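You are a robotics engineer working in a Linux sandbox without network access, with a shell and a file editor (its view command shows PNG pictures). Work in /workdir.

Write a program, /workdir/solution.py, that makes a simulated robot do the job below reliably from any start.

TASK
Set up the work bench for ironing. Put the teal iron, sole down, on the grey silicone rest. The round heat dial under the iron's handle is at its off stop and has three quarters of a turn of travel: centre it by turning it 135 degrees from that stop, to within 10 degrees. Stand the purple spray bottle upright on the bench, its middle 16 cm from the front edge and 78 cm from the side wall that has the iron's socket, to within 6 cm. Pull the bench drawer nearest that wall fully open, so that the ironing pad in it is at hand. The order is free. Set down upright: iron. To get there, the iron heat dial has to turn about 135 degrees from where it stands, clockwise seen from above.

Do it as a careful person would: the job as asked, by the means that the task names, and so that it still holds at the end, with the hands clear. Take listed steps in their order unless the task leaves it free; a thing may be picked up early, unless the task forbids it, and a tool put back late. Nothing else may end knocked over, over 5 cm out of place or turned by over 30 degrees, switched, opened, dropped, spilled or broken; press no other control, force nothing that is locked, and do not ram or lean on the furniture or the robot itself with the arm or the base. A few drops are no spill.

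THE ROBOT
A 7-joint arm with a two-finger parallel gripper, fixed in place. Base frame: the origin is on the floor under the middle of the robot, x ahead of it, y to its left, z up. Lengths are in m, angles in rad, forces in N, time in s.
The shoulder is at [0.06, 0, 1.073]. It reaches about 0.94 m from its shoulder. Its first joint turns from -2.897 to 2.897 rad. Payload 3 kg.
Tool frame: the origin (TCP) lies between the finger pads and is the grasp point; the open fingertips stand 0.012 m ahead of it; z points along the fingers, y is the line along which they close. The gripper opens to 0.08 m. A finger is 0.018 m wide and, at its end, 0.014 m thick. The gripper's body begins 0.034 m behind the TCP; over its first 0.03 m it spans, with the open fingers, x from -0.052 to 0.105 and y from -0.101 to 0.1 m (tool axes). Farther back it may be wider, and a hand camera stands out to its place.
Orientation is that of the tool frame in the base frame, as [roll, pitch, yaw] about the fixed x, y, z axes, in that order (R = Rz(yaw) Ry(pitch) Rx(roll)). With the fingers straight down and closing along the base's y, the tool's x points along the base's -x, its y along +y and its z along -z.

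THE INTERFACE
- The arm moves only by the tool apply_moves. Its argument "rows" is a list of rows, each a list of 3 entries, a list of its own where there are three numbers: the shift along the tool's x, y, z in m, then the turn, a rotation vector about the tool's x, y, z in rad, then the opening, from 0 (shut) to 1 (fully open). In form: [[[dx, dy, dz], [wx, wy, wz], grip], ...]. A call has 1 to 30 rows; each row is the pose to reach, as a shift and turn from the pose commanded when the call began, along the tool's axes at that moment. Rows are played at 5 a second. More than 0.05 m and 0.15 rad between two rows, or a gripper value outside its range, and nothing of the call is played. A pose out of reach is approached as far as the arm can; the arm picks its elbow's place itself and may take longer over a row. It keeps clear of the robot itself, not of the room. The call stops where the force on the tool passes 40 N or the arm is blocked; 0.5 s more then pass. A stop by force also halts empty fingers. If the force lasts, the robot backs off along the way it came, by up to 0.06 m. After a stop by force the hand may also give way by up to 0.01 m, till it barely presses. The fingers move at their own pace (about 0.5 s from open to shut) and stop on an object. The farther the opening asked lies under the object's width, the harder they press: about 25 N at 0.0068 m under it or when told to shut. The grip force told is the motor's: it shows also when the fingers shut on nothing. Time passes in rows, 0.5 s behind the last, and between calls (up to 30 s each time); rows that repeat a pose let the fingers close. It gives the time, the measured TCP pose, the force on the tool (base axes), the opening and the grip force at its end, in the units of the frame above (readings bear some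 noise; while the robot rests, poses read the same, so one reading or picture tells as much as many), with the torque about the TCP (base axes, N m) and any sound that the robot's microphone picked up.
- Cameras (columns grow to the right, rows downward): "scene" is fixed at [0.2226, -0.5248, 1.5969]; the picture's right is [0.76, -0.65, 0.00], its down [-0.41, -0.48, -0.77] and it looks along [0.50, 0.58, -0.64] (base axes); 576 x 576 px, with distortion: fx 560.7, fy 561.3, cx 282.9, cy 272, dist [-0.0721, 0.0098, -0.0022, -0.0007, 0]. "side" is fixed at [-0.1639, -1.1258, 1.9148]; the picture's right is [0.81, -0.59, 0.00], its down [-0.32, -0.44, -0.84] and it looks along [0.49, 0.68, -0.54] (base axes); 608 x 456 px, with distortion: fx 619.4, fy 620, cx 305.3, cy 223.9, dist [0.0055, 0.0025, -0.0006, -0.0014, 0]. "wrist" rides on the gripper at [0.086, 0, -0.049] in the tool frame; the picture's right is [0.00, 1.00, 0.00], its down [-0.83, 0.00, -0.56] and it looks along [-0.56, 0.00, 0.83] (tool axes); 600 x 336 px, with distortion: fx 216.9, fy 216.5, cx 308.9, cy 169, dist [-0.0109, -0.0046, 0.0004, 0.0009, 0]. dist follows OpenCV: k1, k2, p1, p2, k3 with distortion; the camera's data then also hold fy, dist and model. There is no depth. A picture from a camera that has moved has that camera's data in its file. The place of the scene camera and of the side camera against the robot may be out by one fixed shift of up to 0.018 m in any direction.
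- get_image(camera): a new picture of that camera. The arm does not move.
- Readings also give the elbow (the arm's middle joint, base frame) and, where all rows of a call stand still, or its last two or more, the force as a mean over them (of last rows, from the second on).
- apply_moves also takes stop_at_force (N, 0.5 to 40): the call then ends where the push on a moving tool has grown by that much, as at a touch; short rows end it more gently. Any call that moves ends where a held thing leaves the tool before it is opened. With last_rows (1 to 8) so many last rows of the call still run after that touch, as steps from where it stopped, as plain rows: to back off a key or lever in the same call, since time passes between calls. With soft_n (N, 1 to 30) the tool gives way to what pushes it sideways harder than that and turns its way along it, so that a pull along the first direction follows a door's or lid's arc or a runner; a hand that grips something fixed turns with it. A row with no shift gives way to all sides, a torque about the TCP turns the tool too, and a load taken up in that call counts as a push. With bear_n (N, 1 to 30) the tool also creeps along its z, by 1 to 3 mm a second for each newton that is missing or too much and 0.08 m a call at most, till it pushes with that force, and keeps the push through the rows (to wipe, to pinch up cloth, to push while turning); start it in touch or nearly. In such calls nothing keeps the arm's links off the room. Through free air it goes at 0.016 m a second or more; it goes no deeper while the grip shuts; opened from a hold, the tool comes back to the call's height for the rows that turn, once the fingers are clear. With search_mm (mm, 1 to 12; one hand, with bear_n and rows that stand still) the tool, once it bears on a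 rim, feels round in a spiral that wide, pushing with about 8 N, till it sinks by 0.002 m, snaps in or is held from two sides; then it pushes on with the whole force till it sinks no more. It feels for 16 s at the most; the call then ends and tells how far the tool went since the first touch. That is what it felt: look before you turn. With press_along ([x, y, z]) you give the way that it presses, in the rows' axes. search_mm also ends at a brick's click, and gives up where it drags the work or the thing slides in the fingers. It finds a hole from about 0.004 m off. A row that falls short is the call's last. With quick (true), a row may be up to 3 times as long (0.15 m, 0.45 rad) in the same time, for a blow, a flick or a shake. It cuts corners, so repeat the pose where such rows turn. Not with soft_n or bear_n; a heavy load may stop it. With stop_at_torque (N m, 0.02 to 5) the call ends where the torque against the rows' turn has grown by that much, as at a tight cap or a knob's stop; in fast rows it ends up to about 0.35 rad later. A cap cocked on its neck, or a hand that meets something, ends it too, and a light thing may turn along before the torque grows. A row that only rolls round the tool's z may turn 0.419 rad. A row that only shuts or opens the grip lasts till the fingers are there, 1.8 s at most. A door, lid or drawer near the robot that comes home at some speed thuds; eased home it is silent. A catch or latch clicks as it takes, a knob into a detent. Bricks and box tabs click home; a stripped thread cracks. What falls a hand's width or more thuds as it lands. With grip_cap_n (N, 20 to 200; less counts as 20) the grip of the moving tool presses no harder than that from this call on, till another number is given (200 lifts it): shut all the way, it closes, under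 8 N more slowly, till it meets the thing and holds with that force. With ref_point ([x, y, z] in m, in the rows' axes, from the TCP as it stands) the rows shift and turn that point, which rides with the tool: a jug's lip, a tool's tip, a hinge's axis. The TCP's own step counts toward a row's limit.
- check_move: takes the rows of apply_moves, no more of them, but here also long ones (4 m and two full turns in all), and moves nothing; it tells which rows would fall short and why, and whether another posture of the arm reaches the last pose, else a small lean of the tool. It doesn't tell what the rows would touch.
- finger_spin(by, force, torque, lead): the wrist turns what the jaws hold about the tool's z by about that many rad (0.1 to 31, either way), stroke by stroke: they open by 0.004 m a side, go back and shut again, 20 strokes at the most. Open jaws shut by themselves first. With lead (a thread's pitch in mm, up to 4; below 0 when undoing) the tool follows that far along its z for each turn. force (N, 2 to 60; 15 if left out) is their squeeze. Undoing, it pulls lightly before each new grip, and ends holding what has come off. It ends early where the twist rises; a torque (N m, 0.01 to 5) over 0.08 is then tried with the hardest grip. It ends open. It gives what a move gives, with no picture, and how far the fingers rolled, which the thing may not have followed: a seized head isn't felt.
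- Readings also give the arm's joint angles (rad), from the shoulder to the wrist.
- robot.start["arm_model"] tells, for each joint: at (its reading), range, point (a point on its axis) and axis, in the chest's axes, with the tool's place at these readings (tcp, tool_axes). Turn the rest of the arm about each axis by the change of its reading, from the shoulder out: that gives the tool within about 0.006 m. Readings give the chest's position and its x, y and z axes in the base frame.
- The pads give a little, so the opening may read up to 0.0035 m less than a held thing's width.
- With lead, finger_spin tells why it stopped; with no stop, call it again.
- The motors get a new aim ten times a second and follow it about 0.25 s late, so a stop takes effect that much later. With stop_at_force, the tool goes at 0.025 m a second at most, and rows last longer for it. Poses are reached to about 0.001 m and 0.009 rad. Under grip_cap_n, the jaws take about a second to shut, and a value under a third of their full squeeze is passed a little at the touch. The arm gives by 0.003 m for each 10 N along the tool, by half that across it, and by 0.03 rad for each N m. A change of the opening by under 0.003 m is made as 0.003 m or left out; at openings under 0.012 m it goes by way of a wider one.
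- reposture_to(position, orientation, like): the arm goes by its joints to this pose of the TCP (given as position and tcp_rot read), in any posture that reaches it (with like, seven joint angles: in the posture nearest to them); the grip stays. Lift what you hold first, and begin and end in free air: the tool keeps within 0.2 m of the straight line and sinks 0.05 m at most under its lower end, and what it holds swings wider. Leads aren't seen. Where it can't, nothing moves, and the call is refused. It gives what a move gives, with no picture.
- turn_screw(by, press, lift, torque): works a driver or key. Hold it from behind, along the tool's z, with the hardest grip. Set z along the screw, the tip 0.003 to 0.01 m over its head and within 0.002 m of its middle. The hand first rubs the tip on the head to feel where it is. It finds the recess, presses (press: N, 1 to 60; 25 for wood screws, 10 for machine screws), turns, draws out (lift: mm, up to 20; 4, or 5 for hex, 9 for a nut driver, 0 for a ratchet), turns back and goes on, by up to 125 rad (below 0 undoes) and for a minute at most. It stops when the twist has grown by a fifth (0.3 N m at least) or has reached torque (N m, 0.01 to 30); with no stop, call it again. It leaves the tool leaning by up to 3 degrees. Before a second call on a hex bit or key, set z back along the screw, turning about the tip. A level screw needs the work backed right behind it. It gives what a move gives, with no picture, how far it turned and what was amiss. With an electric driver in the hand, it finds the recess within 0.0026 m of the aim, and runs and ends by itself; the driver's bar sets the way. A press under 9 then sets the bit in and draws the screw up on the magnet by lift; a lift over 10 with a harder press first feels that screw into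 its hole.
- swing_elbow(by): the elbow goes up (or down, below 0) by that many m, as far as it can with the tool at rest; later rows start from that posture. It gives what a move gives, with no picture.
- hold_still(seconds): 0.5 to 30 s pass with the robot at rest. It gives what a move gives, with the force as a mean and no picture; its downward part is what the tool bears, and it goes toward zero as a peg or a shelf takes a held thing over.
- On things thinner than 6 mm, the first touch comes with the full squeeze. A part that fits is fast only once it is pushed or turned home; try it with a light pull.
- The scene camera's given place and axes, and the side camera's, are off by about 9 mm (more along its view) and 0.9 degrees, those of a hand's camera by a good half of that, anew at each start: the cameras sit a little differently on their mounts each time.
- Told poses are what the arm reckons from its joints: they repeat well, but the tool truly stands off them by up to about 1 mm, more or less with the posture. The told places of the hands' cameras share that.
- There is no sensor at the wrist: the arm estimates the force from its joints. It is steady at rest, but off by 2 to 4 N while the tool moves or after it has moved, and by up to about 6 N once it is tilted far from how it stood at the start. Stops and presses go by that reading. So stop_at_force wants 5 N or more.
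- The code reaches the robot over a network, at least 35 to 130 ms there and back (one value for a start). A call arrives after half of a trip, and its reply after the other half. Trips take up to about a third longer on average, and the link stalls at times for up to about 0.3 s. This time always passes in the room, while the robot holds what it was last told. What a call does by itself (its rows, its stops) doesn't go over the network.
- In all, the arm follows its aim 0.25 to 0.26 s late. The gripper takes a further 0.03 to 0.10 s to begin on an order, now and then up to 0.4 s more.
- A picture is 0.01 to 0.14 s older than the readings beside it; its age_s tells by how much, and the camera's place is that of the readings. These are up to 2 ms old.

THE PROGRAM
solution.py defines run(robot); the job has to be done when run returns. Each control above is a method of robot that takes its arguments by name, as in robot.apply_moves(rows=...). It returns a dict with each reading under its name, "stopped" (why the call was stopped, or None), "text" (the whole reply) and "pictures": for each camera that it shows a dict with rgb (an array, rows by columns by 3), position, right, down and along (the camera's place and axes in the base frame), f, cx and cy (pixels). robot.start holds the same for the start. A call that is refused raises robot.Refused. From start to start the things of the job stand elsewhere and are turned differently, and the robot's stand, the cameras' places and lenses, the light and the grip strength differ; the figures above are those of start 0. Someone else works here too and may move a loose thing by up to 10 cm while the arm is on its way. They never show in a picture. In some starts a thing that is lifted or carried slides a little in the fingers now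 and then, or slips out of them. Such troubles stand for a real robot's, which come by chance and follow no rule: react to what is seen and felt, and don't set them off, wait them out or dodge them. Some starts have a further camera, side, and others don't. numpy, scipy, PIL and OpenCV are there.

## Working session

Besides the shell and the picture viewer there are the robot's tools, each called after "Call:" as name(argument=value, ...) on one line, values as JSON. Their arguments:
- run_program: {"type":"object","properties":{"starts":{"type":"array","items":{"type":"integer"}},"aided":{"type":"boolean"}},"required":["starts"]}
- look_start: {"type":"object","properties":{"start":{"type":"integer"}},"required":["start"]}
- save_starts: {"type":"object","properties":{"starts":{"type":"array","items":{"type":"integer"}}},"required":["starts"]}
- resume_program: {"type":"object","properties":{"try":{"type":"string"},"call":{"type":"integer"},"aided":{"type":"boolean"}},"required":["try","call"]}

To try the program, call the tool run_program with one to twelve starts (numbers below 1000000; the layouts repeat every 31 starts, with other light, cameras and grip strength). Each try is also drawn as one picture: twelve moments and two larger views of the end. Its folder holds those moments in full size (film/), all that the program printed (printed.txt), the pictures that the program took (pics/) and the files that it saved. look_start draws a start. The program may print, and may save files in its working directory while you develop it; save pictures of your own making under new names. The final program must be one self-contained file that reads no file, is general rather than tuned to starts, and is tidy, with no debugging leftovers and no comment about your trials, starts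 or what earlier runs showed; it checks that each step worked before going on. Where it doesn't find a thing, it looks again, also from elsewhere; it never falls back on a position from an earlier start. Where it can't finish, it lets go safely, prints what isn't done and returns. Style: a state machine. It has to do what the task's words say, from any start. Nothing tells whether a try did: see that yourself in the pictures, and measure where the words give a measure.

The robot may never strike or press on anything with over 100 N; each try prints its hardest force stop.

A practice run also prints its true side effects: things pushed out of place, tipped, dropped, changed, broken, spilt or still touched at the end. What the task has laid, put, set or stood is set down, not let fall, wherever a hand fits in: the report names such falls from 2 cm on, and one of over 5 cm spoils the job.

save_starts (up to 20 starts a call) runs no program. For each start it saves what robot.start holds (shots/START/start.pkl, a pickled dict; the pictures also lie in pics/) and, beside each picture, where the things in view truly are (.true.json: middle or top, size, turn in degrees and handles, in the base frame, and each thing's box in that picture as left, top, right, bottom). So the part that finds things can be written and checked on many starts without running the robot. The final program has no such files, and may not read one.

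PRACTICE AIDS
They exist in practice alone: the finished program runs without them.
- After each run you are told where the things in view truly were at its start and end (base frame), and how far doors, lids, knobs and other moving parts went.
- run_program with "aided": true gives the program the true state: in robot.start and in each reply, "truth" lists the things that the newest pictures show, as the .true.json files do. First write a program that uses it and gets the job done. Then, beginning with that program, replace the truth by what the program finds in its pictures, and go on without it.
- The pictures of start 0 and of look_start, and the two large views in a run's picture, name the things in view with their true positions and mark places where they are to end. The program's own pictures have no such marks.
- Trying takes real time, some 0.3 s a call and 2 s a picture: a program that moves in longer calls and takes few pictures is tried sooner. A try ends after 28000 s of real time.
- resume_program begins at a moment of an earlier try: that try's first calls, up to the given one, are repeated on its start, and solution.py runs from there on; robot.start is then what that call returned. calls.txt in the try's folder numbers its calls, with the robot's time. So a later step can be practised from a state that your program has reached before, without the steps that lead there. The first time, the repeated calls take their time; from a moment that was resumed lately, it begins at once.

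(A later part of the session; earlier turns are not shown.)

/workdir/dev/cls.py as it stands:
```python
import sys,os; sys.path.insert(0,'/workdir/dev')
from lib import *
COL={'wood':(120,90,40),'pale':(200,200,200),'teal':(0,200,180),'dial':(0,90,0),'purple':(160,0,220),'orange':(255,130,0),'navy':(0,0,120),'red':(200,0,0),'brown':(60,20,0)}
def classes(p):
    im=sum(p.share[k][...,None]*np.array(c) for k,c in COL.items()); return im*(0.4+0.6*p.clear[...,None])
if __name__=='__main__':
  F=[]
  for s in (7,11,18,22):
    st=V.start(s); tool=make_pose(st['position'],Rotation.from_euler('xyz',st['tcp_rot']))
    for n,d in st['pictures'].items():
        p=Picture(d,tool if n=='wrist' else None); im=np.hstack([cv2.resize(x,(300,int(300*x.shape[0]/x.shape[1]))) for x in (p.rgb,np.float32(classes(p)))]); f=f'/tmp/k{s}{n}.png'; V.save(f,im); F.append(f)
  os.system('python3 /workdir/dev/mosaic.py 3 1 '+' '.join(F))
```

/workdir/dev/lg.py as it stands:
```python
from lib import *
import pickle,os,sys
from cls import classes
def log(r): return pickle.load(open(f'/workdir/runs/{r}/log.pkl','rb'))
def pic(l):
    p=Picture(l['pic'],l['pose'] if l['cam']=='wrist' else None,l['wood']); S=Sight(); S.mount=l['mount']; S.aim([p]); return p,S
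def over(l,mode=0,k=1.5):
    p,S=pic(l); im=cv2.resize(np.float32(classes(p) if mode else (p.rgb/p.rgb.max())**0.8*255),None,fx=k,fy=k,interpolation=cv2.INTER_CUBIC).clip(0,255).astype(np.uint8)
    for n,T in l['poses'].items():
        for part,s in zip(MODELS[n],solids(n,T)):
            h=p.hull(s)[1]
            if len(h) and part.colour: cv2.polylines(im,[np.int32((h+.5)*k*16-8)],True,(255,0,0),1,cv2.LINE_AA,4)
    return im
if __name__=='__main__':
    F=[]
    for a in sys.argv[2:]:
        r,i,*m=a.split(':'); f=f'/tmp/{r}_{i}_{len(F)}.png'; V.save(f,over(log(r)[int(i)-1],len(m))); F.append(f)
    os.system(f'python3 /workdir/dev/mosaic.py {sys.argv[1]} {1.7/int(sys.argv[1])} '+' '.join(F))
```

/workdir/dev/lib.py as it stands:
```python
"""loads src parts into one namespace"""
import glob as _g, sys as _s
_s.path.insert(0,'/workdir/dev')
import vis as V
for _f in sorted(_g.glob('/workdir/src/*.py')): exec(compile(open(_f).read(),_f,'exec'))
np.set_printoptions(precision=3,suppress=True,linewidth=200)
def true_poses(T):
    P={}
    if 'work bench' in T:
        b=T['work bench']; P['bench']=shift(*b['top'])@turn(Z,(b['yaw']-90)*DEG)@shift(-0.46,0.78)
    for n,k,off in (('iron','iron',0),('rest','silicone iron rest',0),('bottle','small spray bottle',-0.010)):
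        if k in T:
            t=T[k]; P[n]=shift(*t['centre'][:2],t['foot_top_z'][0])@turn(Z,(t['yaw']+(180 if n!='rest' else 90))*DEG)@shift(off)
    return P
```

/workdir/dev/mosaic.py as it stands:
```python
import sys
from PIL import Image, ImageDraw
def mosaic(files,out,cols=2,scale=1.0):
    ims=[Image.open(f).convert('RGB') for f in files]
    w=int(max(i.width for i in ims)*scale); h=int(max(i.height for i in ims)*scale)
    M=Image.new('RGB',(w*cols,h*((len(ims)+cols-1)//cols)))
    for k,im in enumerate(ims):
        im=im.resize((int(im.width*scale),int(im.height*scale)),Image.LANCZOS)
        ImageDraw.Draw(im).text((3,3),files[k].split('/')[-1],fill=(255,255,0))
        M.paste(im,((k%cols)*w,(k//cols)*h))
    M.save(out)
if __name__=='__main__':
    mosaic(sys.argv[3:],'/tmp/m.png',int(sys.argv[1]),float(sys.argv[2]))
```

Call:
run_program(starts=[155,162,171,179,183,157,158,160,172,174,182,168])

```text
start 155: the program ran to its end; ended at 255 s after 125 calls; force stops 0; side effects: none; picture: runs/015_start155/film.png
truly, at the start (base frame, m): iron middle [0.917, 0.263, 0.836], turned 149.0 degrees; silicone iron rest middle [0.9, 0.05, 0.766], turned 90.0 degrees; iron heat dial middle [0.904, 0.271, 0.839], turned to 0.0 degrees (shut 0.0, open 270.0); small spray bottle middle [0.823, -0.228, 0.872], turned 132.0 degrees; work bench top [1.08, -0.32, 0.76], turned 90.0 degrees; left bench drawer middle [0.812, 0.133, 0.632], slid to 0.0 (shut 0.0, open 0.33); door handle middle [0.293, 0.482, 1.0], turned to -0.0 degrees (shut 0.0, open 40.0)
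truly, at the end (base frame, m): iron middle [0.901, 0.051, 0.841], turned -179.0 degrees; silicone iron rest middle [0.9, 0.05, 0.766], turned 90.0 degrees; iron heat dial middle [0.886, 0.051, 0.845], turned to 133.1 degrees (shut 0.0, open 270.0); small spray bottle middle [0.795, -0.334, 0.872], turned 133.0 degrees; work bench top [1.08, -0.32, 0.76], turned 90.0 degrees; left bench drawer middle [0.482, 0.133, 0.632], slid to 0.33 (shut 0.0, open 0.33); iron cord middle [0.77, 0.267, 0.961]
truly, parts that move: iron heat dial turns from 0 (shut) to 270 (open) degrees: 0 at the start, 0 to 133.1 on the way, 133.1 at the end; left bench drawer slides from 0 (shut) to 330 (open) mm: 0 at the start, 0 to 330 on the way, 330 at the end; door handle turns from 0 (shut) to 40 (open) degrees: -0 at the start, -0 to -0 on the way, -0 at the end; bench light switch rocker turns from -7 (shut) to 7 (open) degrees: 7 at the start, 7 to 7 on the way, 7 at the end; small spray bottle trigger turns from 0 (shut) to 20 (open) degrees: -0 at the start, -0 to -0 on the way, -0 at the end; middle bench drawer slides from 0 (shut) to 330 (open) mm: 0 at the start, 0 to 0 on the way, 0 at the end
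The bench is set up for ironing.
[1, 1, 2, 2, 2, 3, 1]

start 162: the program ran to its end; ended at 323 s after 172 calls; force stops 0; side effects: none; picture: runs/015_start162/film.png
truly, at the start (base frame, m): iron middle [0.878, 0.329, 0.836], turned -69.0 degrees; silicone iron rest middle [0.9, 0.05, 0.766], turned 90.0 degrees; iron heat dial middle [0.883, 0.315, 0.839], turned to 0.0 degrees (shut 0.0, open 270.0); small spray bottle middle [0.816, -0.089, 0.872], turned 43.0 degrees; work bench top [1.08, -0.32, 0.76], turned 90.0 degrees; left bench drawer middle [0.812, 0.133, 0.632], slid to 0.0 (shut 0.0, open 0.33); door handle middle [0.293, 0.482, 1.0], turned to -0.0 degrees (shut 0.0, open 40.0); bench light switch rocker middle [0.68, 0.445, 1.243], turned to 7.0 degrees (shut -7.0, open 7.0); room door middle [-0.029, 0.48, 1.018], turned to 0.0 degrees (shut 0.0, open 90.0)
truly, at the end (base frame, m): iron middle [0.898, 0.058, 0.842], turned -179.0 degrees; silicone iron rest middle [0.899, 0.051, 0.766], turned 90.0 degrees; iron heat dial middle [0.883, 0.058, 0.845], turned to 136.1 degrees (shut 0.0, open 270.0); small spray bottle middle [0.779, -0.348, 0.872], turned 29.0 degrees; work bench top [1.08, -0.32, 0.76], turned 90.0 degrees; left bench drawer middle [0.482, 0.133, 0.632], slid to 0.33 (shut 0.0, open 0.33); iron cord middle [0.834, 0.207, 0.979]; bench light switch rocker middle [0.68, 0.445, 1.243], turned to 7.0 degrees (shut -7.0, open 7.0); iron plug middle [0.93, 0.448, 1.3], turned 0.0 degrees
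truly, parts that move: iron heat dial turns from 0 (shut) to 270 (open) degrees: 0 at the start, 0 to 136.1 on the way, 136.1 at the end; left bench drawer slides from 0 (shut) to 330 (open) mm: 0 at the start, 0 to 330 on the way, 330 at the end; door handle turns from 0 (shut) to 40 (open) degrees: -0 at the start, -0 to -0 on the way, -0 at the end; bench light switch rocker turns from -7 (shut) to 7 (open) degrees: 7 at the start, 7 to 7 on the way, 7 at the end; room door turns from 0 (shut) to 90 (open) degrees: 0 at the start, 0 to 0 on the way, 0 at the end; small spray bottle trigger turns from 0 (shut) to 20 (open) degrees: -0 at the start, -0 to -0 on the way, -0 at the end; middle bench drawer slides from 0 (shut) to 330 (open) mm: 0 at the start, 0 to 0 on the way, 0 at the end
The bench is set up for ironing.
[1, 1, 2, 3, 2, 3, 1]

start 171: the program ran to its end; ended at 305 s after 159 calls; force stops 0; side effects: none; picture: runs/015_start171/film.png
truly, at the start (base frame, m): iron middle [0.814, -0.318, 0.836], turned -157.0 degrees; silicone iron rest middle [0.601, -0.46, 0.766], turned 45.0 degrees; iron heat dial middle [0.801, -0.324, 0.839], turned to 0.0 degrees (shut 0.0, open 270.0); small spray bottle middle [0.461, -0.547, 0.872], turned -59.0 degrees; work bench top [0.467, -0.849, 0.76], turned 45.0 degrees; left bench drawer middle [0.598, -0.339, 0.632], slid to 0.0 (shut 0.0, open 0.33); small spray bottle trigger middle [0.445, -0.521, 0.94], turned to -0.0 degrees (shut 0.0, open 20.0)
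truly, at the end (base frame, m): iron middle [0.599, -0.455, 0.841], turned 134.0 degrees; silicone iron rest middle [0.601, -0.459, 0.766], turned 45.0 degrees; iron heat dial middle [0.589, -0.444, 0.845], turned to 133.3 degrees (shut 0.0, open 270.0); small spray bottle middle [0.25, -0.631, 0.872], turned -64.0 degrees; work bench top [0.467, -0.849, 0.76], turned 45.0 degrees; left bench drawer middle [0.392, -0.132, 0.632], slid to 0.2918 (shut 0.0, open 0.33); iron cord middle [0.733, -0.235, 0.923]; bench light switch rocker middle [0.724, -0.025, 1.243], turned to 7.0 degrees (shut -7.0, open 7.0); iron plug middle [0.904, -0.199, 1.3], turned -45.0 degrees
truly, parts that move: iron heat dial turns from 0 (shut) to 270 (open) degrees: 0 at the start, 0 to 133.3 on the way, 133.3 at the end; left bench drawer slides from 0 (shut) to 330 (open) mm: 0 at the start, 0 to 292 on the way, 291.8 at the end; small spray bottle trigger turns from 0 (shut) to 20 (open) degrees: -0 at the start, -0 to -0 on the way, -0 at the end; bench light switch rocker turns from -7 (shut) to 7 (open) degrees: 7 at the start, 7 to 7 on the way, 7 at the end; middle bench drawer slides from 0 (shut) to 330 (open) mm: 0 at the start, 0 to 0 on the way, 0 at the end; door handle turns from 0 (shut) to 40 (open) degrees: -0 at the start, -0 to -0 on the way, -0 at the end; room door turns from 0 (shut) to 90 (open) degrees: 0 at the start, 0 to 0 on the way, 0 at the end
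Not done: the drawer fully open (it stands 29 of 33 cm out, where its front meets the stand of the robot).
[1, 1, 2, 2, 3, 3, 1]

start 179: the program ran to its end; ended at 263 s after 141 calls; force stops 0; side effects: none; picture: runs/015_start179/film.png
truly, at the start (base frame, m): iron middle [0.82, 0.361, 0.836], turned 40.0 degrees; silicone iron rest middle [0.828, 0.033, 0.766], turned 96.0 degrees; iron heat dial middle [0.831, 0.371, 0.839], turned to 0.0 degrees (shut 0.0, open 270.0); small spray bottle middle [0.817, -0.156, 0.872], turned 141.0 degrees; work bench top [1.03, -0.27, 0.76], turned 90.0 degrees; left bench drawer middle [0.762, 0.184, 0.632], slid to 0.0 (shut 0.0, open 0.33)
truly, at the end (base frame, m): iron middle [0.823, 0.032, 0.841], turned 6.0 degrees; silicone iron rest middle [0.828, 0.033, 0.766], turned 96.0 degrees; iron heat dial middle [0.837, 0.034, 0.845], turned to 134.1 degrees (shut 0.0, open 270.0); small spray bottle middle [0.742, -0.282, 0.872], turned 141.0 degrees; work bench top [1.03, -0.27, 0.76], turned 90.0 degrees; left bench drawer middle [0.432, 0.184, 0.632], slid to 0.33 (shut 0.0, open 0.33); bench light switch rocker middle [0.63, 0.495, 1.243], turned to 7.0 degrees (shut -7.0, open 7.0); iron cord middle [0.889, 0.304, 0.938]; iron plug middle [0.88, 0.498, 1.3], turned 0.0 degrees
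truly, parts that move: iron heat dial turns from 0 (shut) to 270 (open) degrees: 0 at the start, 0 to 134.1 on the way, 134.1 at the end; left bench drawer slides from 0 (shut) to 330 (open) mm: 0 at the start, 0 to 330 on the way, 330 at the end; small spray bottle trigger turns from 0 (shut) to 20 (open) degrees: -0 at the start, -0 to -0 on the way, -0 at the end; bench light switch rocker turns from -7 (shut) to 7 (open) degrees: 7 at the start, 7 to 7 on the way, 7 at the end; middle bench drawer slides from 0 (shut) to 330 (open) mm: 0 at the start, 0 to 0 on the way, 0 at the end; door handle turns from 0 (shut) to 40 (open) degrees: -0 at the start, -0 to -0 on the way, -0 at the end; room door turns from 0 (shut) to 90 (open) degrees: 0 at the start, 0 to 0 on the way, 0 at the end
The bench is set up for ironing.
[1, 1, 2, 2, 2, 3, 1]

start 183: the program ran to its end; ended at 274 s after 147 calls; force stops 0; side effects: none; picture: runs/015_start183/film.png
truly, at the start (base frame, m): iron middle [0.846, -0.337, 0.836], turned -173.0 degrees; silicone iron rest middle [0.672, -0.53, 0.766], turned 45.0 degrees; iron heat dial middle [0.832, -0.339, 0.839], turned to 0.0 degrees (shut 0.0, open 270.0); small spray bottle middle [0.443, -0.58, 0.872], turned -70.0 degrees; work bench top [0.537, -0.919, 0.76], turned 45.0 degrees; left bench drawer middle [0.669, -0.41, 0.632], slid to 0.0 (shut 0.0, open 0.33); small spray bottle trigger middle [0.433, -0.551, 0.94], turned to -0.0 degrees (shut 0.0, open 20.0)
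truly, at the end (base frame, m): iron middle [0.672, -0.527, 0.841], turned 134.0 degrees; silicone iron rest middle [0.672, -0.53, 0.766], turned 45.0 degrees; iron heat dial middle [0.661, -0.516, 0.845], turned to 135.6 degrees (shut 0.0, open 270.0); small spray bottle middle [0.332, -0.695, 0.872], turned -73.0 degrees; work bench top [0.537, -0.919, 0.76], turned 45.0 degrees; left bench drawer middle [0.435, -0.176, 0.632], slid to 0.33 (shut 0.0, open 0.33); iron cord middle [0.801, -0.305, 0.924]; bench light switch rocker middle [0.795, -0.096, 1.243], turned to 7.0 degrees (shut -7.0, open 7.0)
truly, parts that move: iron heat dial turns from 0 (shut) to 270 (open) degrees: 0 at the start, 0 to 135.6 on the way, 135.6 at the end; left bench drawer slides from 0 (shut) to 330 (open) mm: 0 at the start, 0 to 330 on the way, 330 at the end; small spray bottle trigger turns from 0 (shut) to 20 (open) degrees: -0 at the start, -0 to -0 on the way, -0 at the end; bench light switch rocker turns from -7 (shut) to 7 (open) degrees: 7 at the start, 7 to 7 on the way, 7 at the end; middle bench drawer slides from 0 (shut) to 330 (open) mm: 0 at the start, 0 to 0 on the way, 0 at the end; door handle turns from 0 (shut) to 40 (open) degrees: -0 at the start, -0 to -0 on the way, -0 at the end; room door turns from 0 (shut) to 90 (open) degrees: 0 at the start, 0 to 0 on the way, 0 at the end
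drawer: it found no way there; nothing moved
The bench is set up for ironing.
[1, 1, 2, 2, 2, 4, 1]

start 157: the program ran to its end; ended at 375 s after 197 calls; force stops 0; side effects: none; picture: runs/015_start157/film.png
truly, at the start (base frame, m): iron middle [0.764, 0.466, 0.836], turned 13.0 degrees; silicone iron rest middle [0.812, 0.259, 0.766], turned -99.0 degrees; iron heat dial middle [0.778, 0.47, 0.839], turned to 0.0 degrees (shut 0.0, open 270.0); small spray bottle middle [0.716, 0.023, 0.872], turned 56.0 degrees; work bench top [0.98, -0.12, 0.76], turned 90.0 degrees; left bench drawer middle [0.712, 0.334, 0.632], slid to 0.0 (shut 0.0, open 0.33); door handle middle [0.193, 0.682, 1.0], turned to -0.0 degrees (shut 0.0, open 40.0); room door middle [-0.129, 0.68, 1.018], turned to 0.0 degrees (shut 0.0, open 90.0)
truly, at the end (base frame, m): iron middle [0.81, 0.261, 0.841], turned -9.0 degrees; silicone iron rest middle [0.812, 0.259, 0.766], turned -99.0 degrees; iron heat dial middle [0.825, 0.259, 0.845], turned to 133.9 degrees (shut 0.0, open 270.0); small spray bottle middle [0.681, -0.115, 0.872], turned 55.0 degrees; work bench top [0.98, -0.12, 0.76], turned 90.0 degrees; left bench drawer middle [0.382, 0.333, 0.632], slid to 0.33 (shut 0.0, open 0.33); bench light switch rocker middle [0.58, 0.645, 1.243], turned to 7.0 degrees (shut -7.0, open 7.0); iron plug middle [0.83, 0.648, 1.3], turned 0.0 degrees; iron cord middle [0.92, 0.463, 0.934]
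truly, parts that move: iron heat dial turns from 0 (shut) to 270 (open) degrees: 0 at the start, 0 to 133.9 on the way, 133.9 at the end; left bench drawer slides from 0 (shut) to 330 (open) mm: 0 at the start, 0 to 330 on the way, 330 at the end; door handle turns from 0 (shut) to 40 (open) degrees: -0 at the start, -0 to -0 on the way, -0 at the end; room door turns from 0 (shut) to 90 (open) degrees: 0 at the start, 0 to 0 on the way, 0 at the end; bench light switch rocker turns from -7 (shut) to 7 (open) degrees: 7 at the start, 7 to 7 on the way, 7 at the end; small spray bottle trigger turns from 0 (shut) to 20 (open) degrees: -0 at the start, -0 to -0 on the way, -0 at the end; middle bench drawer slides from 0 (shut) to 330 (open) mm: 0 at the start, 0 to 0 on the way, 0 at the end
iron: the iron slipped or caught on the way
iron: the iron slipped or caught on the way
iron: the iron slipped or caught on the way
drawer: the bar of the drawer is not to be seen
The bench is set up for ironing.
[1, 1, 2, 5, 2, 3, 1]

start 158: the program ran to its end; ended at 235 s after 119 calls; force stops 0; side effects: none; picture: runs/015_start158/film.png
truly, at the start (base frame, m): iron middle [0.746, 0.514, 0.836], turned -5.0 degrees; silicone iron rest middle [0.758, 0.236, 0.766], turned -48.0 degrees; iron heat dial middle [0.761, 0.513, 0.839], turned to 0.0 degrees (shut 0.0, open 270.0); small spray bottle middle [0.729, -0.001, 0.872], turned 96.0 degrees; work bench top [0.93, -0.17, 0.76], turned 90.0 degrees; left bench drawer middle [0.662, 0.284, 0.632], slid to 0.0 (shut 0.0, open 0.33); latch bolt middle [0.242, 0.632, 1.0], slid to -0.0 (shut 0.0, open 0.014); door handle middle [0.143, 0.632, 1.0], turned to -0.0 degrees (shut 0.0, open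 40.0); bench light switch rocker middle [0.53, 0.595, 1.243], turned to 7.0 degrees (shut -7.0, open 7.0)
truly, at the end (base frame, m): iron middle [0.754, 0.231, 0.842], turned 40.0 degrees; silicone iron rest middle [0.758, 0.236, 0.766], turned -48.0 degrees; iron heat dial middle [0.766, 0.241, 0.845], turned to 134.0 degrees (shut 0.0, open 270.0); small spray bottle middle [0.637, -0.183, 0.872], turned 97.0 degrees; work bench top [0.93, -0.17, 0.76], turned 90.0 degrees; left bench drawer middle [0.332, 0.283, 0.632], slid to 0.33 (shut 0.0, open 0.33); bench light switch rocker middle [0.53, 0.595, 1.243], turned to 7.0 degrees (shut -7.0, open 7.0); iron cord middle [0.783, 0.49, 0.928]; iron plug middle [0.78, 0.598, 1.3], turned 0.0 degrees
truly, parts that move: iron heat dial turns from 0 (shut) to 270 (open) degrees: 0 at the start, 0 to 134 on the way, 134 at the end; left bench drawer slides from 0 (shut) to 330 (open) mm: 0 at the start, 0 to 330 on the way, 330 at the end; latch bolt slides from 0 (shut) to 14 (open) mm: -0 at the start, -0 to -0 on the way, -0 at the end; door handle turns from 0 (shut) to 40 (open) degrees: -0 at the start, -0 to -0 on the way, -0 at the end; bench light switch rocker turns from -7 (shut) to 7 (open) degrees: 7 at the start, 7 to 7 on the way, 7 at the end; small spray bottle trigger turns from 0 (shut) to 20 (open) degrees: -0 at the start, -0 to -0 on the way, -0 at the end; room door turns from 0 (shut) to 90 (open) degrees: 0 at the start, 0 to 0 on the way, 0 at the end
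The bench is set up for ironing.
[1, 1, 2, 2, 2, 2, 1]

start 160: the program ran to its end; ended at 246 s after 126 calls; force stops 0; side effects: none; picture: runs/015_start160/film.png
truly, at the start (base frame, m): iron middle [0.916, -0.055, 0.836], turned -173.0 degrees; silicone iron rest middle [0.713, -0.321, 0.766], turned 42.0 degrees; iron heat dial middle [0.901, -0.057, 0.839], turned to 0.0 degrees (shut 0.0, open 270.0); small spray bottle middle [0.465, -0.351, 0.872], turned -4.0 degrees; work bench top [0.608, -0.637, 0.76], turned 45.0 degrees; left bench drawer middle [0.739, -0.127, 0.632], slid to 0.0 (shut 0.0, open 0.33); bench light switch rocker middle [0.866, 0.187, 1.243], turned to 7.0 degrees (shut -7.0, open 7.0); small spray bottle trigger middle [0.434, -0.349, 0.94], turned to -0.0 degrees (shut 0.0, open 20.0); iron cord middle [0.907, 0.029, 0.923]
truly, at the end (base frame, m): iron middle [0.714, -0.32, 0.841], turned 131.0 degrees; silicone iron rest middle [0.713, -0.321, 0.766], turned 42.0 degrees; iron heat dial middle [0.704, -0.309, 0.845], turned to 132.8 degrees (shut 0.0, open 270.0); small spray bottle middle [0.391, -0.429, 0.872], turned -4.0 degrees; work bench top [0.608, -0.637, 0.76], turned 45.0 degrees; left bench drawer middle [0.506, 0.106, 0.632], slid to 0.3297 (shut 0.0, open 0.33); iron cord middle [0.854, -0.062, 0.93]; bench light switch rocker middle [0.866, 0.187, 1.243], turned to 7.0 degrees (shut -7.0, open 7.0); iron plug middle [1.045, 0.013, 1.3], turned -45.0 degrees
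truly, parts that move: iron heat dial turns from 0 (shut) to 270 (open) degrees: 0 at the start, 0 to 132.8 on the way, 132.8 at the end; left bench drawer slides from 0 (shut) to 330 (open) mm: 0 at the start, 0 to 329.7 on the way, 329.7 at the end; bench light switch rocker turns from -7 (shut) to 7 (open) degrees: 7 at the start, 7 to 7 on the way, 7 at the end; small spray bottle trigger turns from 0 (shut) to 20 (open) degrees: -0 at the start, -0 to -0 on the way, -0 at the end; middle bench drawer slides from 0 (shut) to 330 (open) mm: 0 at the start, 0 to 0 on the way, 0 at the end; door handle turns from 0 (shut) to 40 (open) degrees: -0 at the start, -0 to -0 on the way, -0 at the end; room door turns from 0 (shut) to 90 (open) degrees: 0 at the start, 0 to 0 on the way, 0 at the end
bottle: the bottle is no longer where it was seen
The bench is set up for ironing.
[1, 1, 3, 2, 2, 2, 1]

start 172: the program ran to its end; ended at 235 s after 123 calls; force stops 0; side effects: none; picture: runs/015_start172/film.png
truly, at the start (base frame, m): iron middle [0.85, -0.243, 0.836], turned -44.0 degrees; silicone iron rest middle [0.707, -0.424, 0.766], turned 45.0 degrees; iron heat dial middle [0.861, -0.254, 0.839], turned to 0.0 degrees (shut 0.0, open 270.0); small spray bottle middle [0.474, -0.475, 0.872], turned 45.0 degrees; work bench top [0.573, -0.813, 0.76], turned 45.0 degrees; left bench drawer middle [0.704, -0.303, 0.632], slid to 0.0 (shut 0.0, open 0.33); small spray bottle trigger middle [0.452, -0.496, 0.94], turned to -0.0 degrees (shut 0.0, open 20.0)
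truly, at the end (base frame, m): iron middle [0.707, -0.421, 0.841], turned -45.0 degrees; silicone iron rest middle [0.707, -0.424, 0.766], turned 45.0 degrees; iron heat dial middle [0.717, -0.431, 0.845], turned to 137.2 degrees (shut 0.0, open 270.0); small spray bottle middle [0.345, -0.606, 0.872], turned 45.0 degrees; work bench top [0.573, -0.813, 0.76], turned 45.0 degrees; left bench drawer middle [0.471, -0.07, 0.632], slid to 0.33 (shut 0.0, open 0.33); bench light switch rocker middle [0.831, 0.01, 1.243], turned to 7.0 degrees (shut -7.0, open 7.0); iron plug middle [1.01, -0.164, 1.3], turned -45.0 degrees; iron cord middle [0.948, -0.344, 0.93]
truly, parts that move: iron heat dial turns from 0 (shut) to 270 (open) degrees: 0 at the start, 0 to 137.2 on the way, 137.2 at the end; left bench drawer slides from 0 (shut) to 330 (open) mm: 0 at the start, 0 to 330 on the way, 330 at the end; small spray bottle trigger turns from 0 (shut) to 20 (open) degrees: -0 at the start, -0 to -0 on the way, -0 at the end; bench light switch rocker turns from -7 (shut) to 7 (open) degrees: 7 at the start, 7 to 7 on the way, 7 at the end; middle bench drawer slides from 0 (shut) to 330 (open) mm: 0 at the start, 0 to 0 on the way, 0 at the end; door handle turns from 0 (shut) to 40 (open) degrees: -0 at the start, -0 to -0 on the way, -0 at the end; room door turns from 0 (shut) to 90 (open) degrees: 0 at the start, 0 to 0 on the way, 0 at the end
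The bench is set up for ironing.
[1, 1, 2, 2, 2, 2, 1]

start 174: the program ran to its end; ended at 220 s after 118 calls; force stops 0; side effects: none; picture: runs/015_start174/film.png
truly, at the start (base frame, m): iron middle [0.93, -0.224, 0.836], turned 130.0 degrees; silicone iron rest middle [0.707, -0.354, 0.766], turned 45.0 degrees; iron heat dial middle [0.92, -0.213, 0.839], turned to 0.0 degrees (shut 0.0, open 270.0); small spray bottle middle [0.523, -0.479, 0.872], turned -106.0 degrees; work bench top [0.573, -0.743, 0.76], turned 45.0 degrees; left bench drawer middle [0.704, -0.233, 0.632], slid to 0.0 (shut 0.0, open 0.33); small spray bottle trigger middle [0.532, -0.45, 0.94], turned to -0.0 degrees (shut 0.0, open 20.0)
truly, at the end (base frame, m): iron middle [0.708, -0.35, 0.841], turned 137.0 degrees; silicone iron rest middle [0.707, -0.354, 0.766], turned 45.0 degrees; iron heat dial middle [0.697, -0.34, 0.845], turned to 133.3 degrees (shut 0.0, open 270.0); small spray bottle middle [0.363, -0.523, 0.872], turned -112.0 degrees; work bench top [0.573, -0.743, 0.76], turned 45.0 degrees; left bench drawer middle [0.471, 0.001, 0.632], slid to 0.33 (shut 0.0, open 0.33); iron cord middle [0.785, -0.099, 0.948]; bench light switch rocker middle [0.831, 0.081, 1.243], turned to 7.0 degrees (shut -7.0, open 7.0); iron plug middle [1.01, -0.093, 1.3], turned -45.0 degrees
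truly, parts that move: iron heat dial turns from 0 (shut) to 270 (open) degrees: 0 at the start, 0 to 133.3 on the way, 133.3 at the end; left bench drawer slides from 0 (shut) to 330 (open) mm: 0 at the start, 0 to 330 on the way, 330 at the end; small spray bottle trigger turns from 0 (shut) to 20 (open) degrees: -0 at the start, -0 to -0 on the way, -0 at the end; bench light switch rocker turns from -7 (shut) to 7 (open) degrees: 7 at the start, 7 to 7 on the way, 7 at the end; middle bench drawer slides from 0 (shut) to 330 (open) mm: 0 at the start, 0 to 0 on the way, 0 at the end; door handle turns from 0 (shut) to 40 (open) degrees: -0 at the start, -0 to -0 on the way, -0 at the end; room door turns from 0 (shut) to 90 (open) degrees: 0 at the start, 0 to 0 on the way, 0 at the end
The bench is set up for ironing.
[1, 1, 2, 2, 2, 2, 1]

start 182: the program ran to its end; ended at 272 s after 146 calls; force stops 0; side effects: none; picture: runs/015_start182/film.png
truly, at the start (base frame, m): iron middle [0.937, -0.186, 0.836], turned 178.0 degrees; silicone iron rest middle [0.742, -0.389, 0.766], turned 45.0 degrees; iron heat dial middle [0.922, -0.185, 0.839], turned to 0.0 degrees (shut 0.0, open 270.0); small spray bottle middle [0.491, -0.48, 0.872], turned 130.0 degrees; work bench top [0.608, -0.778, 0.76], turned 45.0 degrees; left bench drawer middle [0.739, -0.268, 0.632], slid to 0.0 (shut 0.0, open 0.33); small spray bottle trigger middle [0.511, -0.503, 0.94], turned to -0.0 degrees (shut 0.0, open 20.0)
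truly, at the end (base frame, m): iron middle [0.745, -0.389, 0.841], turned 134.0 degrees; silicone iron rest middle [0.742, -0.389, 0.766], turned 45.0 degrees; iron heat dial middle [0.735, -0.378, 0.845], turned to 133.7 degrees (shut 0.0, open 270.0); small spray bottle middle [0.4, -0.574, 0.872], turned 130.0 degrees; work bench top [0.608, -0.778, 0.76], turned 45.0 degrees; left bench drawer middle [0.506, -0.035, 0.632], slid to 0.33 (shut 0.0, open 0.33); iron cord middle [0.823, -0.267, 0.98]; bench light switch rocker middle [0.866, 0.046, 1.243], turned to 7.0 degrees (shut -7.0, open 7.0); iron plug middle [1.045, -0.129, 1.3], turned -45.0 degrees
truly, parts that move: iron heat dial turns from 0 (shut) to 270 (open) degrees: 0 at the start, 0 to 133.7 on the way, 133.7 at the end; left bench drawer slides from 0 (shut) to 330 (open) mm: 0 at the start, 0 to 330 on the way, 330 at the end; small spray bottle trigger turns from 0 (shut) to 20 (open) degrees: -0 at the start, -0 to -0 on the way, -0 at the end; bench light switch rocker turns from -7 (shut) to 7 (open) degrees: 7 at the start, 7 to 7 on the way, 7 at the end; middle bench drawer slides from 0 (shut) to 330 (open) mm: 0 at the start, 0 to 0 on the way, 0 at the end; door handle turns from 0 (shut) to 40 (open) degrees: -0 at the start, -0 to -0 on the way, -0 at the end; room door turns from 0 (shut) to 90 (open) degrees: 0 at the start, 0 to 0 on the way, 0 at the end
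iron: the iron slipped or caught on the way
The bench is set up for ironing.
[1, 1, 2, 3, 2, 2, 1]

start 168: the program ran to its end; ended at 226 s after 118 calls; force stops 0; side effects: none; picture: runs/015_start168/film.png
truly, at the start (base frame, m): iron middle [0.929, -0.001, 0.836], turned 130.0 degrees; silicone iron rest middle [0.742, -0.177, 0.766], turned 45.0 degrees; iron heat dial middle [0.92, 0.01, 0.839], turned to 0.0 degrees (shut 0.0, open 270.0); small spray bottle middle [0.572, -0.21, 0.872], turned -82.0 degrees; work bench top [0.608, -0.566, 0.76], turned 45.0 degrees; left bench drawer middle [0.739, -0.056, 0.632], slid to 0.0 (shut 0.0, open 0.33); small spray bottle trigger middle [0.568, -0.18, 0.94], turned to -0.0 degrees (shut 0.0, open 20.0)
truly, at the end (base frame, m): iron middle [0.743, -0.178, 0.841], turned 136.0 degrees; silicone iron rest middle [0.742, -0.177, 0.766], turned 45.0 degrees; iron heat dial middle [0.732, -0.167, 0.845], turned to 130.9 degrees (shut 0.0, open 270.0); small spray bottle middle [0.385, -0.344, 0.872], turned -85.0 degrees; work bench top [0.608, -0.566, 0.76], turned 45.0 degrees; left bench drawer middle [0.506, 0.177, 0.632], slid to 0.33 (shut 0.0, open 0.33); iron cord middle [0.82, 0.066, 0.948]; bench light switch rocker middle [0.866, 0.258, 1.243], turned to 7.0 degrees (shut -7.0, open 7.0); iron plug middle [1.045, 0.083, 1.3], turned -45.0 degrees
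truly, parts that move: iron heat dial turns from 0 (shut) to 270 (open) degrees: 0 at the start, 0 to 130.9 on the way, 130.9 at the end; left bench drawer slides from 0 (shut) to 330 (open) mm: 0 at the start, 0 to 330 on the way, 330 at the end; small spray bottle trigger turns from 0 (shut) to 20 (open) degrees: -0 at the start, -0 to -0 on the way, -0 at the end; bench light switch rocker turns from -7 (shut) to 7 (open) degrees: 7 at the start, 7 to 7 on the way, 7 at the end; middle bench drawer slides from 0 (shut) to 330 (open) mm: 0 at the start, 0 to 0 on the way, 0 at the end; door handle turns from 0 (shut) to 40 (open) degrees: -0 at the start, -0 to -0 on the way, -0 at the end
The bench is set up for ironing.
[1, 1, 2, 2, 2, 2, 1]
```

```bash
cd /workdir; f(){ grep -vE "  pic|route" | sed -E "s/'step': //; s/: the force on the.*//; s/\| time.*//; s/bottle \([^)]*\) [0-9]+//" | cut -c1-185; }; for s in 157 182; do echo "--- $s"; awk '/== iron 1/{f=1} /== dial 1/{f=0} f' runs/015_start$s/out.txt | f | grep -vE "grip 0.07|agree|move \{0.02\}"; done; echo; awk '/== bottle 1/{f=1} /== bottle 3/{f=0} f' runs/015_start160/out.txt | cut -c1-170 | head -20;  awk '/== drawer 1/{f=1} f' runs/015_start157/out.txt | cut -c1-140 | head -8
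```

```text
--- 157
  56.7 == iron 1
  72.5   seen iron (0.240 -0.189 0.000 -166.8) 88  rest (0.288 -0.398 0.000 171.2) 189
  92.3   seen iron (0.241 -0.191 0.000 -167.0) 108 rest (0.286 -0.400 0.000 171.5) 61
  92.3   plan [ 0.389  1.392 -0.325  0.217 -0.006  0.375]
 106.1   move {0.005, 'stop_at_force': 8} (0.247 -0.190 0.128 -171.0) F [-0.5, -1.5, 0.5] w 0.0698  
 107.8   grip 0 0.0294
 109.5   move {0.008} (0.247 -0.189 0.160 -171.4) F [0.4, -1.2, 0.3] w 0.0 stopped in row 4: the held thing left the tool; the commanded pose is  
 112.5   RECOVER the iron slipped or caught on the way 
 112.5 == iron 2
 117.1   grip 0.08 0.08
 121.1   seen iron (0.240 -0.188 0.000 -168.9) 87  rest (0.287 -0.397 0.000 171.5) 198
 137.5   seen iron (0.241 -0.188 0.000 -168.5) 108 rest (0.287 -0.401 0.000 171.2) 75
 137.5   plan [ 0.275  1.732 -0.283  0.245 -0.007  0.445]
 151.2   move {0.005, 'stop_at_force': 8} (0.248 -0.187 0.128 -172.6) F [0.1, -0.6, 0.5] w 0.0701  
 153.0   grip 0 0.0294
 154.8   move {0.008} (0.247 -0.186 0.156 -172.6) F [0.0, 0.3, -0.2] w 0.0 stopped in row 5: the held thing left the tool; the commanded pose is  
 157.8   RECOVER the iron slipped or caught on the way 
 157.8 == iron 3
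 161.9   grip 0.08 0.08
 165.8   seen iron (0.238 -0.184 0.000 -168.4) 96  rest (0.287 -0.398 0.000 171.2) 185
 185.1   seen iron (0.238 -0.184 0.000 -168.9) 104  rest (0.287 -0.399 0.000 171.4) 83
 185.1   plan [ 0.305  1.944 -0.33   0.228 -0.007  0.11 ]
 200.5   move {0.005, 'stop_at_force': 8} (0.245 -0.183 0.128 -173.3) F [1.3, 0.1, -1.0] w 0.0701  
 202.1   grip 0 0.0294
 204.5   move {0.008} (0.246 -0.183 0.161 -173.3) F [0.6, -0.7, -13.8] w 0.0294  
 207.9   move {0.012, 'twist': 0.06} (0.270 -0.294 0.165 177.8) F [1.1, -0.2, -0.6] w 0.0 stopped in row 13: the held thing left the tool; the commanded pose is 
 211.9   RECOVER the iron slipped or caught on the way 
 211.9 == iron 4
 214.8   grip 0.08 0.08
 218.8   seen iron (0.259 -0.274 0.000 -177.4) 140 rest (0.287 -0.397 0.000 171.4) 153
 229.4   seen iron (0.259 -0.275 0.000 -177.9) 122 rest (0.288 -0.399 0.000 171.4) 109
 229.4   plan [ 0.421  1.856 -0.23   0.109 -0.01   0.208]
 242.1   move {0.005, 'stop_at_force': 8} (0.269 -0.275 0.128 -179.3) F [0.5, -1.0, 0.4] w 0.0701  
 244.5   grip 0 0.0294
 246.2   move {0.008} (0.269 -0.275 0.162 -179.3) F [1.2, -0.6, -15.3] w 0.0294  
 250.0   move {0.012, 'twist': 0.06} (0.297 -0.399 0.165 170.1) F [0.9, 0.7, -14.1] w 0.0294  
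 254.4   move {0.002, 'stop_at_force': 9} (0.297 -0.399 0.133 169.8) F [4.1, -0.2, -7.6] w 0.0294  
 258.9 == iron 5
 261.6   grip 0.08 0.08
 265.6   seen iron (0.287 -0.396 0.006 171.3) 117  rest (0.288 -0.397 0.000 171.5) 114
--- 182
  50.2 == iron 1
  63.7   seen  rest (0.277 -0.407 0.000 -0.1) 217
  81.6   seen iron (0.271 -0.127 0.000 43.3) 42 rest (0.276 -0.411 0.000 -0.1) 51
  81.6   plan [-0.186  0.934 -0.206 -0.316 -0.037  0.043]
  97.8   move {0.005, 'stop_at_force': 8} (0.244 -0.153 0.128 -132.8) F [0.5, 3.4, 0.4] w 0.0696  
  99.4   grip 0 0.0294
 101.2   move {0.008} (0.245 -0.153 0.161 -133.3) F [-0.3, 0.4, 0.0] w 0.0 stopped in row 5: the held thing left the tool; the commanded pose is  
 104.3   RECOVER the iron slipped or caught on the way 
 104.3 == iron 2
 107.2   grip 0.08 0.0801
 110.8   seen iron (0.266 -0.134 0.000 41.7) 8 rest (0.277 -0.406 0.000 0.1) 187
 123.0   seen iron (0.264 -0.139 0.000 41.2) 43 rest (0.273 -0.411 0.000 -0.2) -1
 123.0   plan [ 0.006  0.237 -0.272 -0.253 -0.036  0.082]
 138.4   move {0.005, 'stop_at_force': 8} (0.237 -0.163 0.128 -134.8) F [1.0, 1.2, 1.4] w 0.07  
 139.9   grip 0 0.0294
 141.4   move {0.008} (0.237 -0.164 0.159 -135.1) F [0.2, 0.8, -11.4] w 0.0294  
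 146.8   move {0.012, 'twist': 0.06} (0.242 -0.406 0.166 -175.9) F [2.0, 1.6, -11.6] w 0.0294  
 151.2   move {0.002, 'stop_at_force': 9} (0.241 -0.406 0.136 -176.0) F [2.1, 2.7, -8.6] w 0.0294 stopped in row 18
 153.9 == iron 3
 156.3   grip 0.08 0.0801
 159.5   seen iron (0.278 -0.405 0.006 -1.0) 85  rest (0.277 -0.407 0.000 -0.1) 99

   6.3 == bottle 1
  14.6   pic 3
  18.5   pic 4
  18.5   seen bottle (0.159 -0.670 0.000 -139.0) 73 rest (0.306 -0.481 0.000 -2.8) 132
  18.5   plan [1.451 0.    0.001 0.007]
  25.1   pic 5
  25.1   agree 0.29
  25.1   agree 0.19
  25.1   agree 0.26
  25.1   agree 0.28
  25.1   RECOVER the bottle is no longer where it was seen | time: 25.1 position: [0.477, -0.3492, 1.0388] tcp_rot: [3.141, 0.0, 3.073] contact_force: [-0.1, 0.6, -0.4] f
  28.4   move {'step': 0.005, 'stop_at_force': 12} (0.164 -0.671 0.338 -139.2) F [1.2, 0.2, -2.1] w 0.08  
  28.4 == bottle 2
  31.6   pic 6
  35.3   pic 7
  35.3   seen bottle (0.158 -0.674 0.000 -137.4) 55 rest (0.304 -0.483 0.000 -3.2) 117
  35.3   plan [ 1.625 -0.008  0.004 -0.029]
  44.6   pic 8
  44.6   agree 0.41
  44.6   agree 0.35
 306.7 == drawer 1
 306.7   route 4 direct 2.5 len 2.5 [ 0.213  0.911  0.079  0.977  0.169  1.176 -1.478] [ 0.832  0.15  -0.196  2.554  0.29   0.299 -0.16 ]
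 317.2   pic 32
 317.2   drawer None
 317.2   RECOVER the bar of the drawer is not to be seen | time: 317.2 position: [0.4542, 0.2778, 0.8686] tcp_rot: [3.069, 0.15, -2.614] con
 317.2 == drawer 2
 320.5   pic 33
 320.5   drawer 0.0010000000000000286
```

```bash
cd /workdir/dev; python3 lg.py 2 015_start160:5 015_start160:5:1 015_start157:32 015_start157:33; grep -h agree ../runs/01[45]_*/out.txt | awk '{print $3}' | paste - - - - | awk '{m=$1; for(i=2;i<=4;i++) if($i>m) m=$i; print m}' | sort -n | tr '\n' ' '
```

```text
0.29 0.42 0.53 0.56 0.61 0.61 0.63 0.65 0.66 0.68 0.68 0.68 0.69 0.70 0.70 0.70 0.72 0.72 0.73 0.74 0.74 0.74 0.74 0.75 0.76 0.78 0.78 0.78 0.78 0.79 0.79 0.79 0.80 0.80 0.80 0.81 0.81 0.81 0.82 0.82 0.82 0.83 0.83 0.83 0.83 0.84 0.84 0.84 0.85 0.85 0.86 0.86 0.87 0.87 0.91 
```

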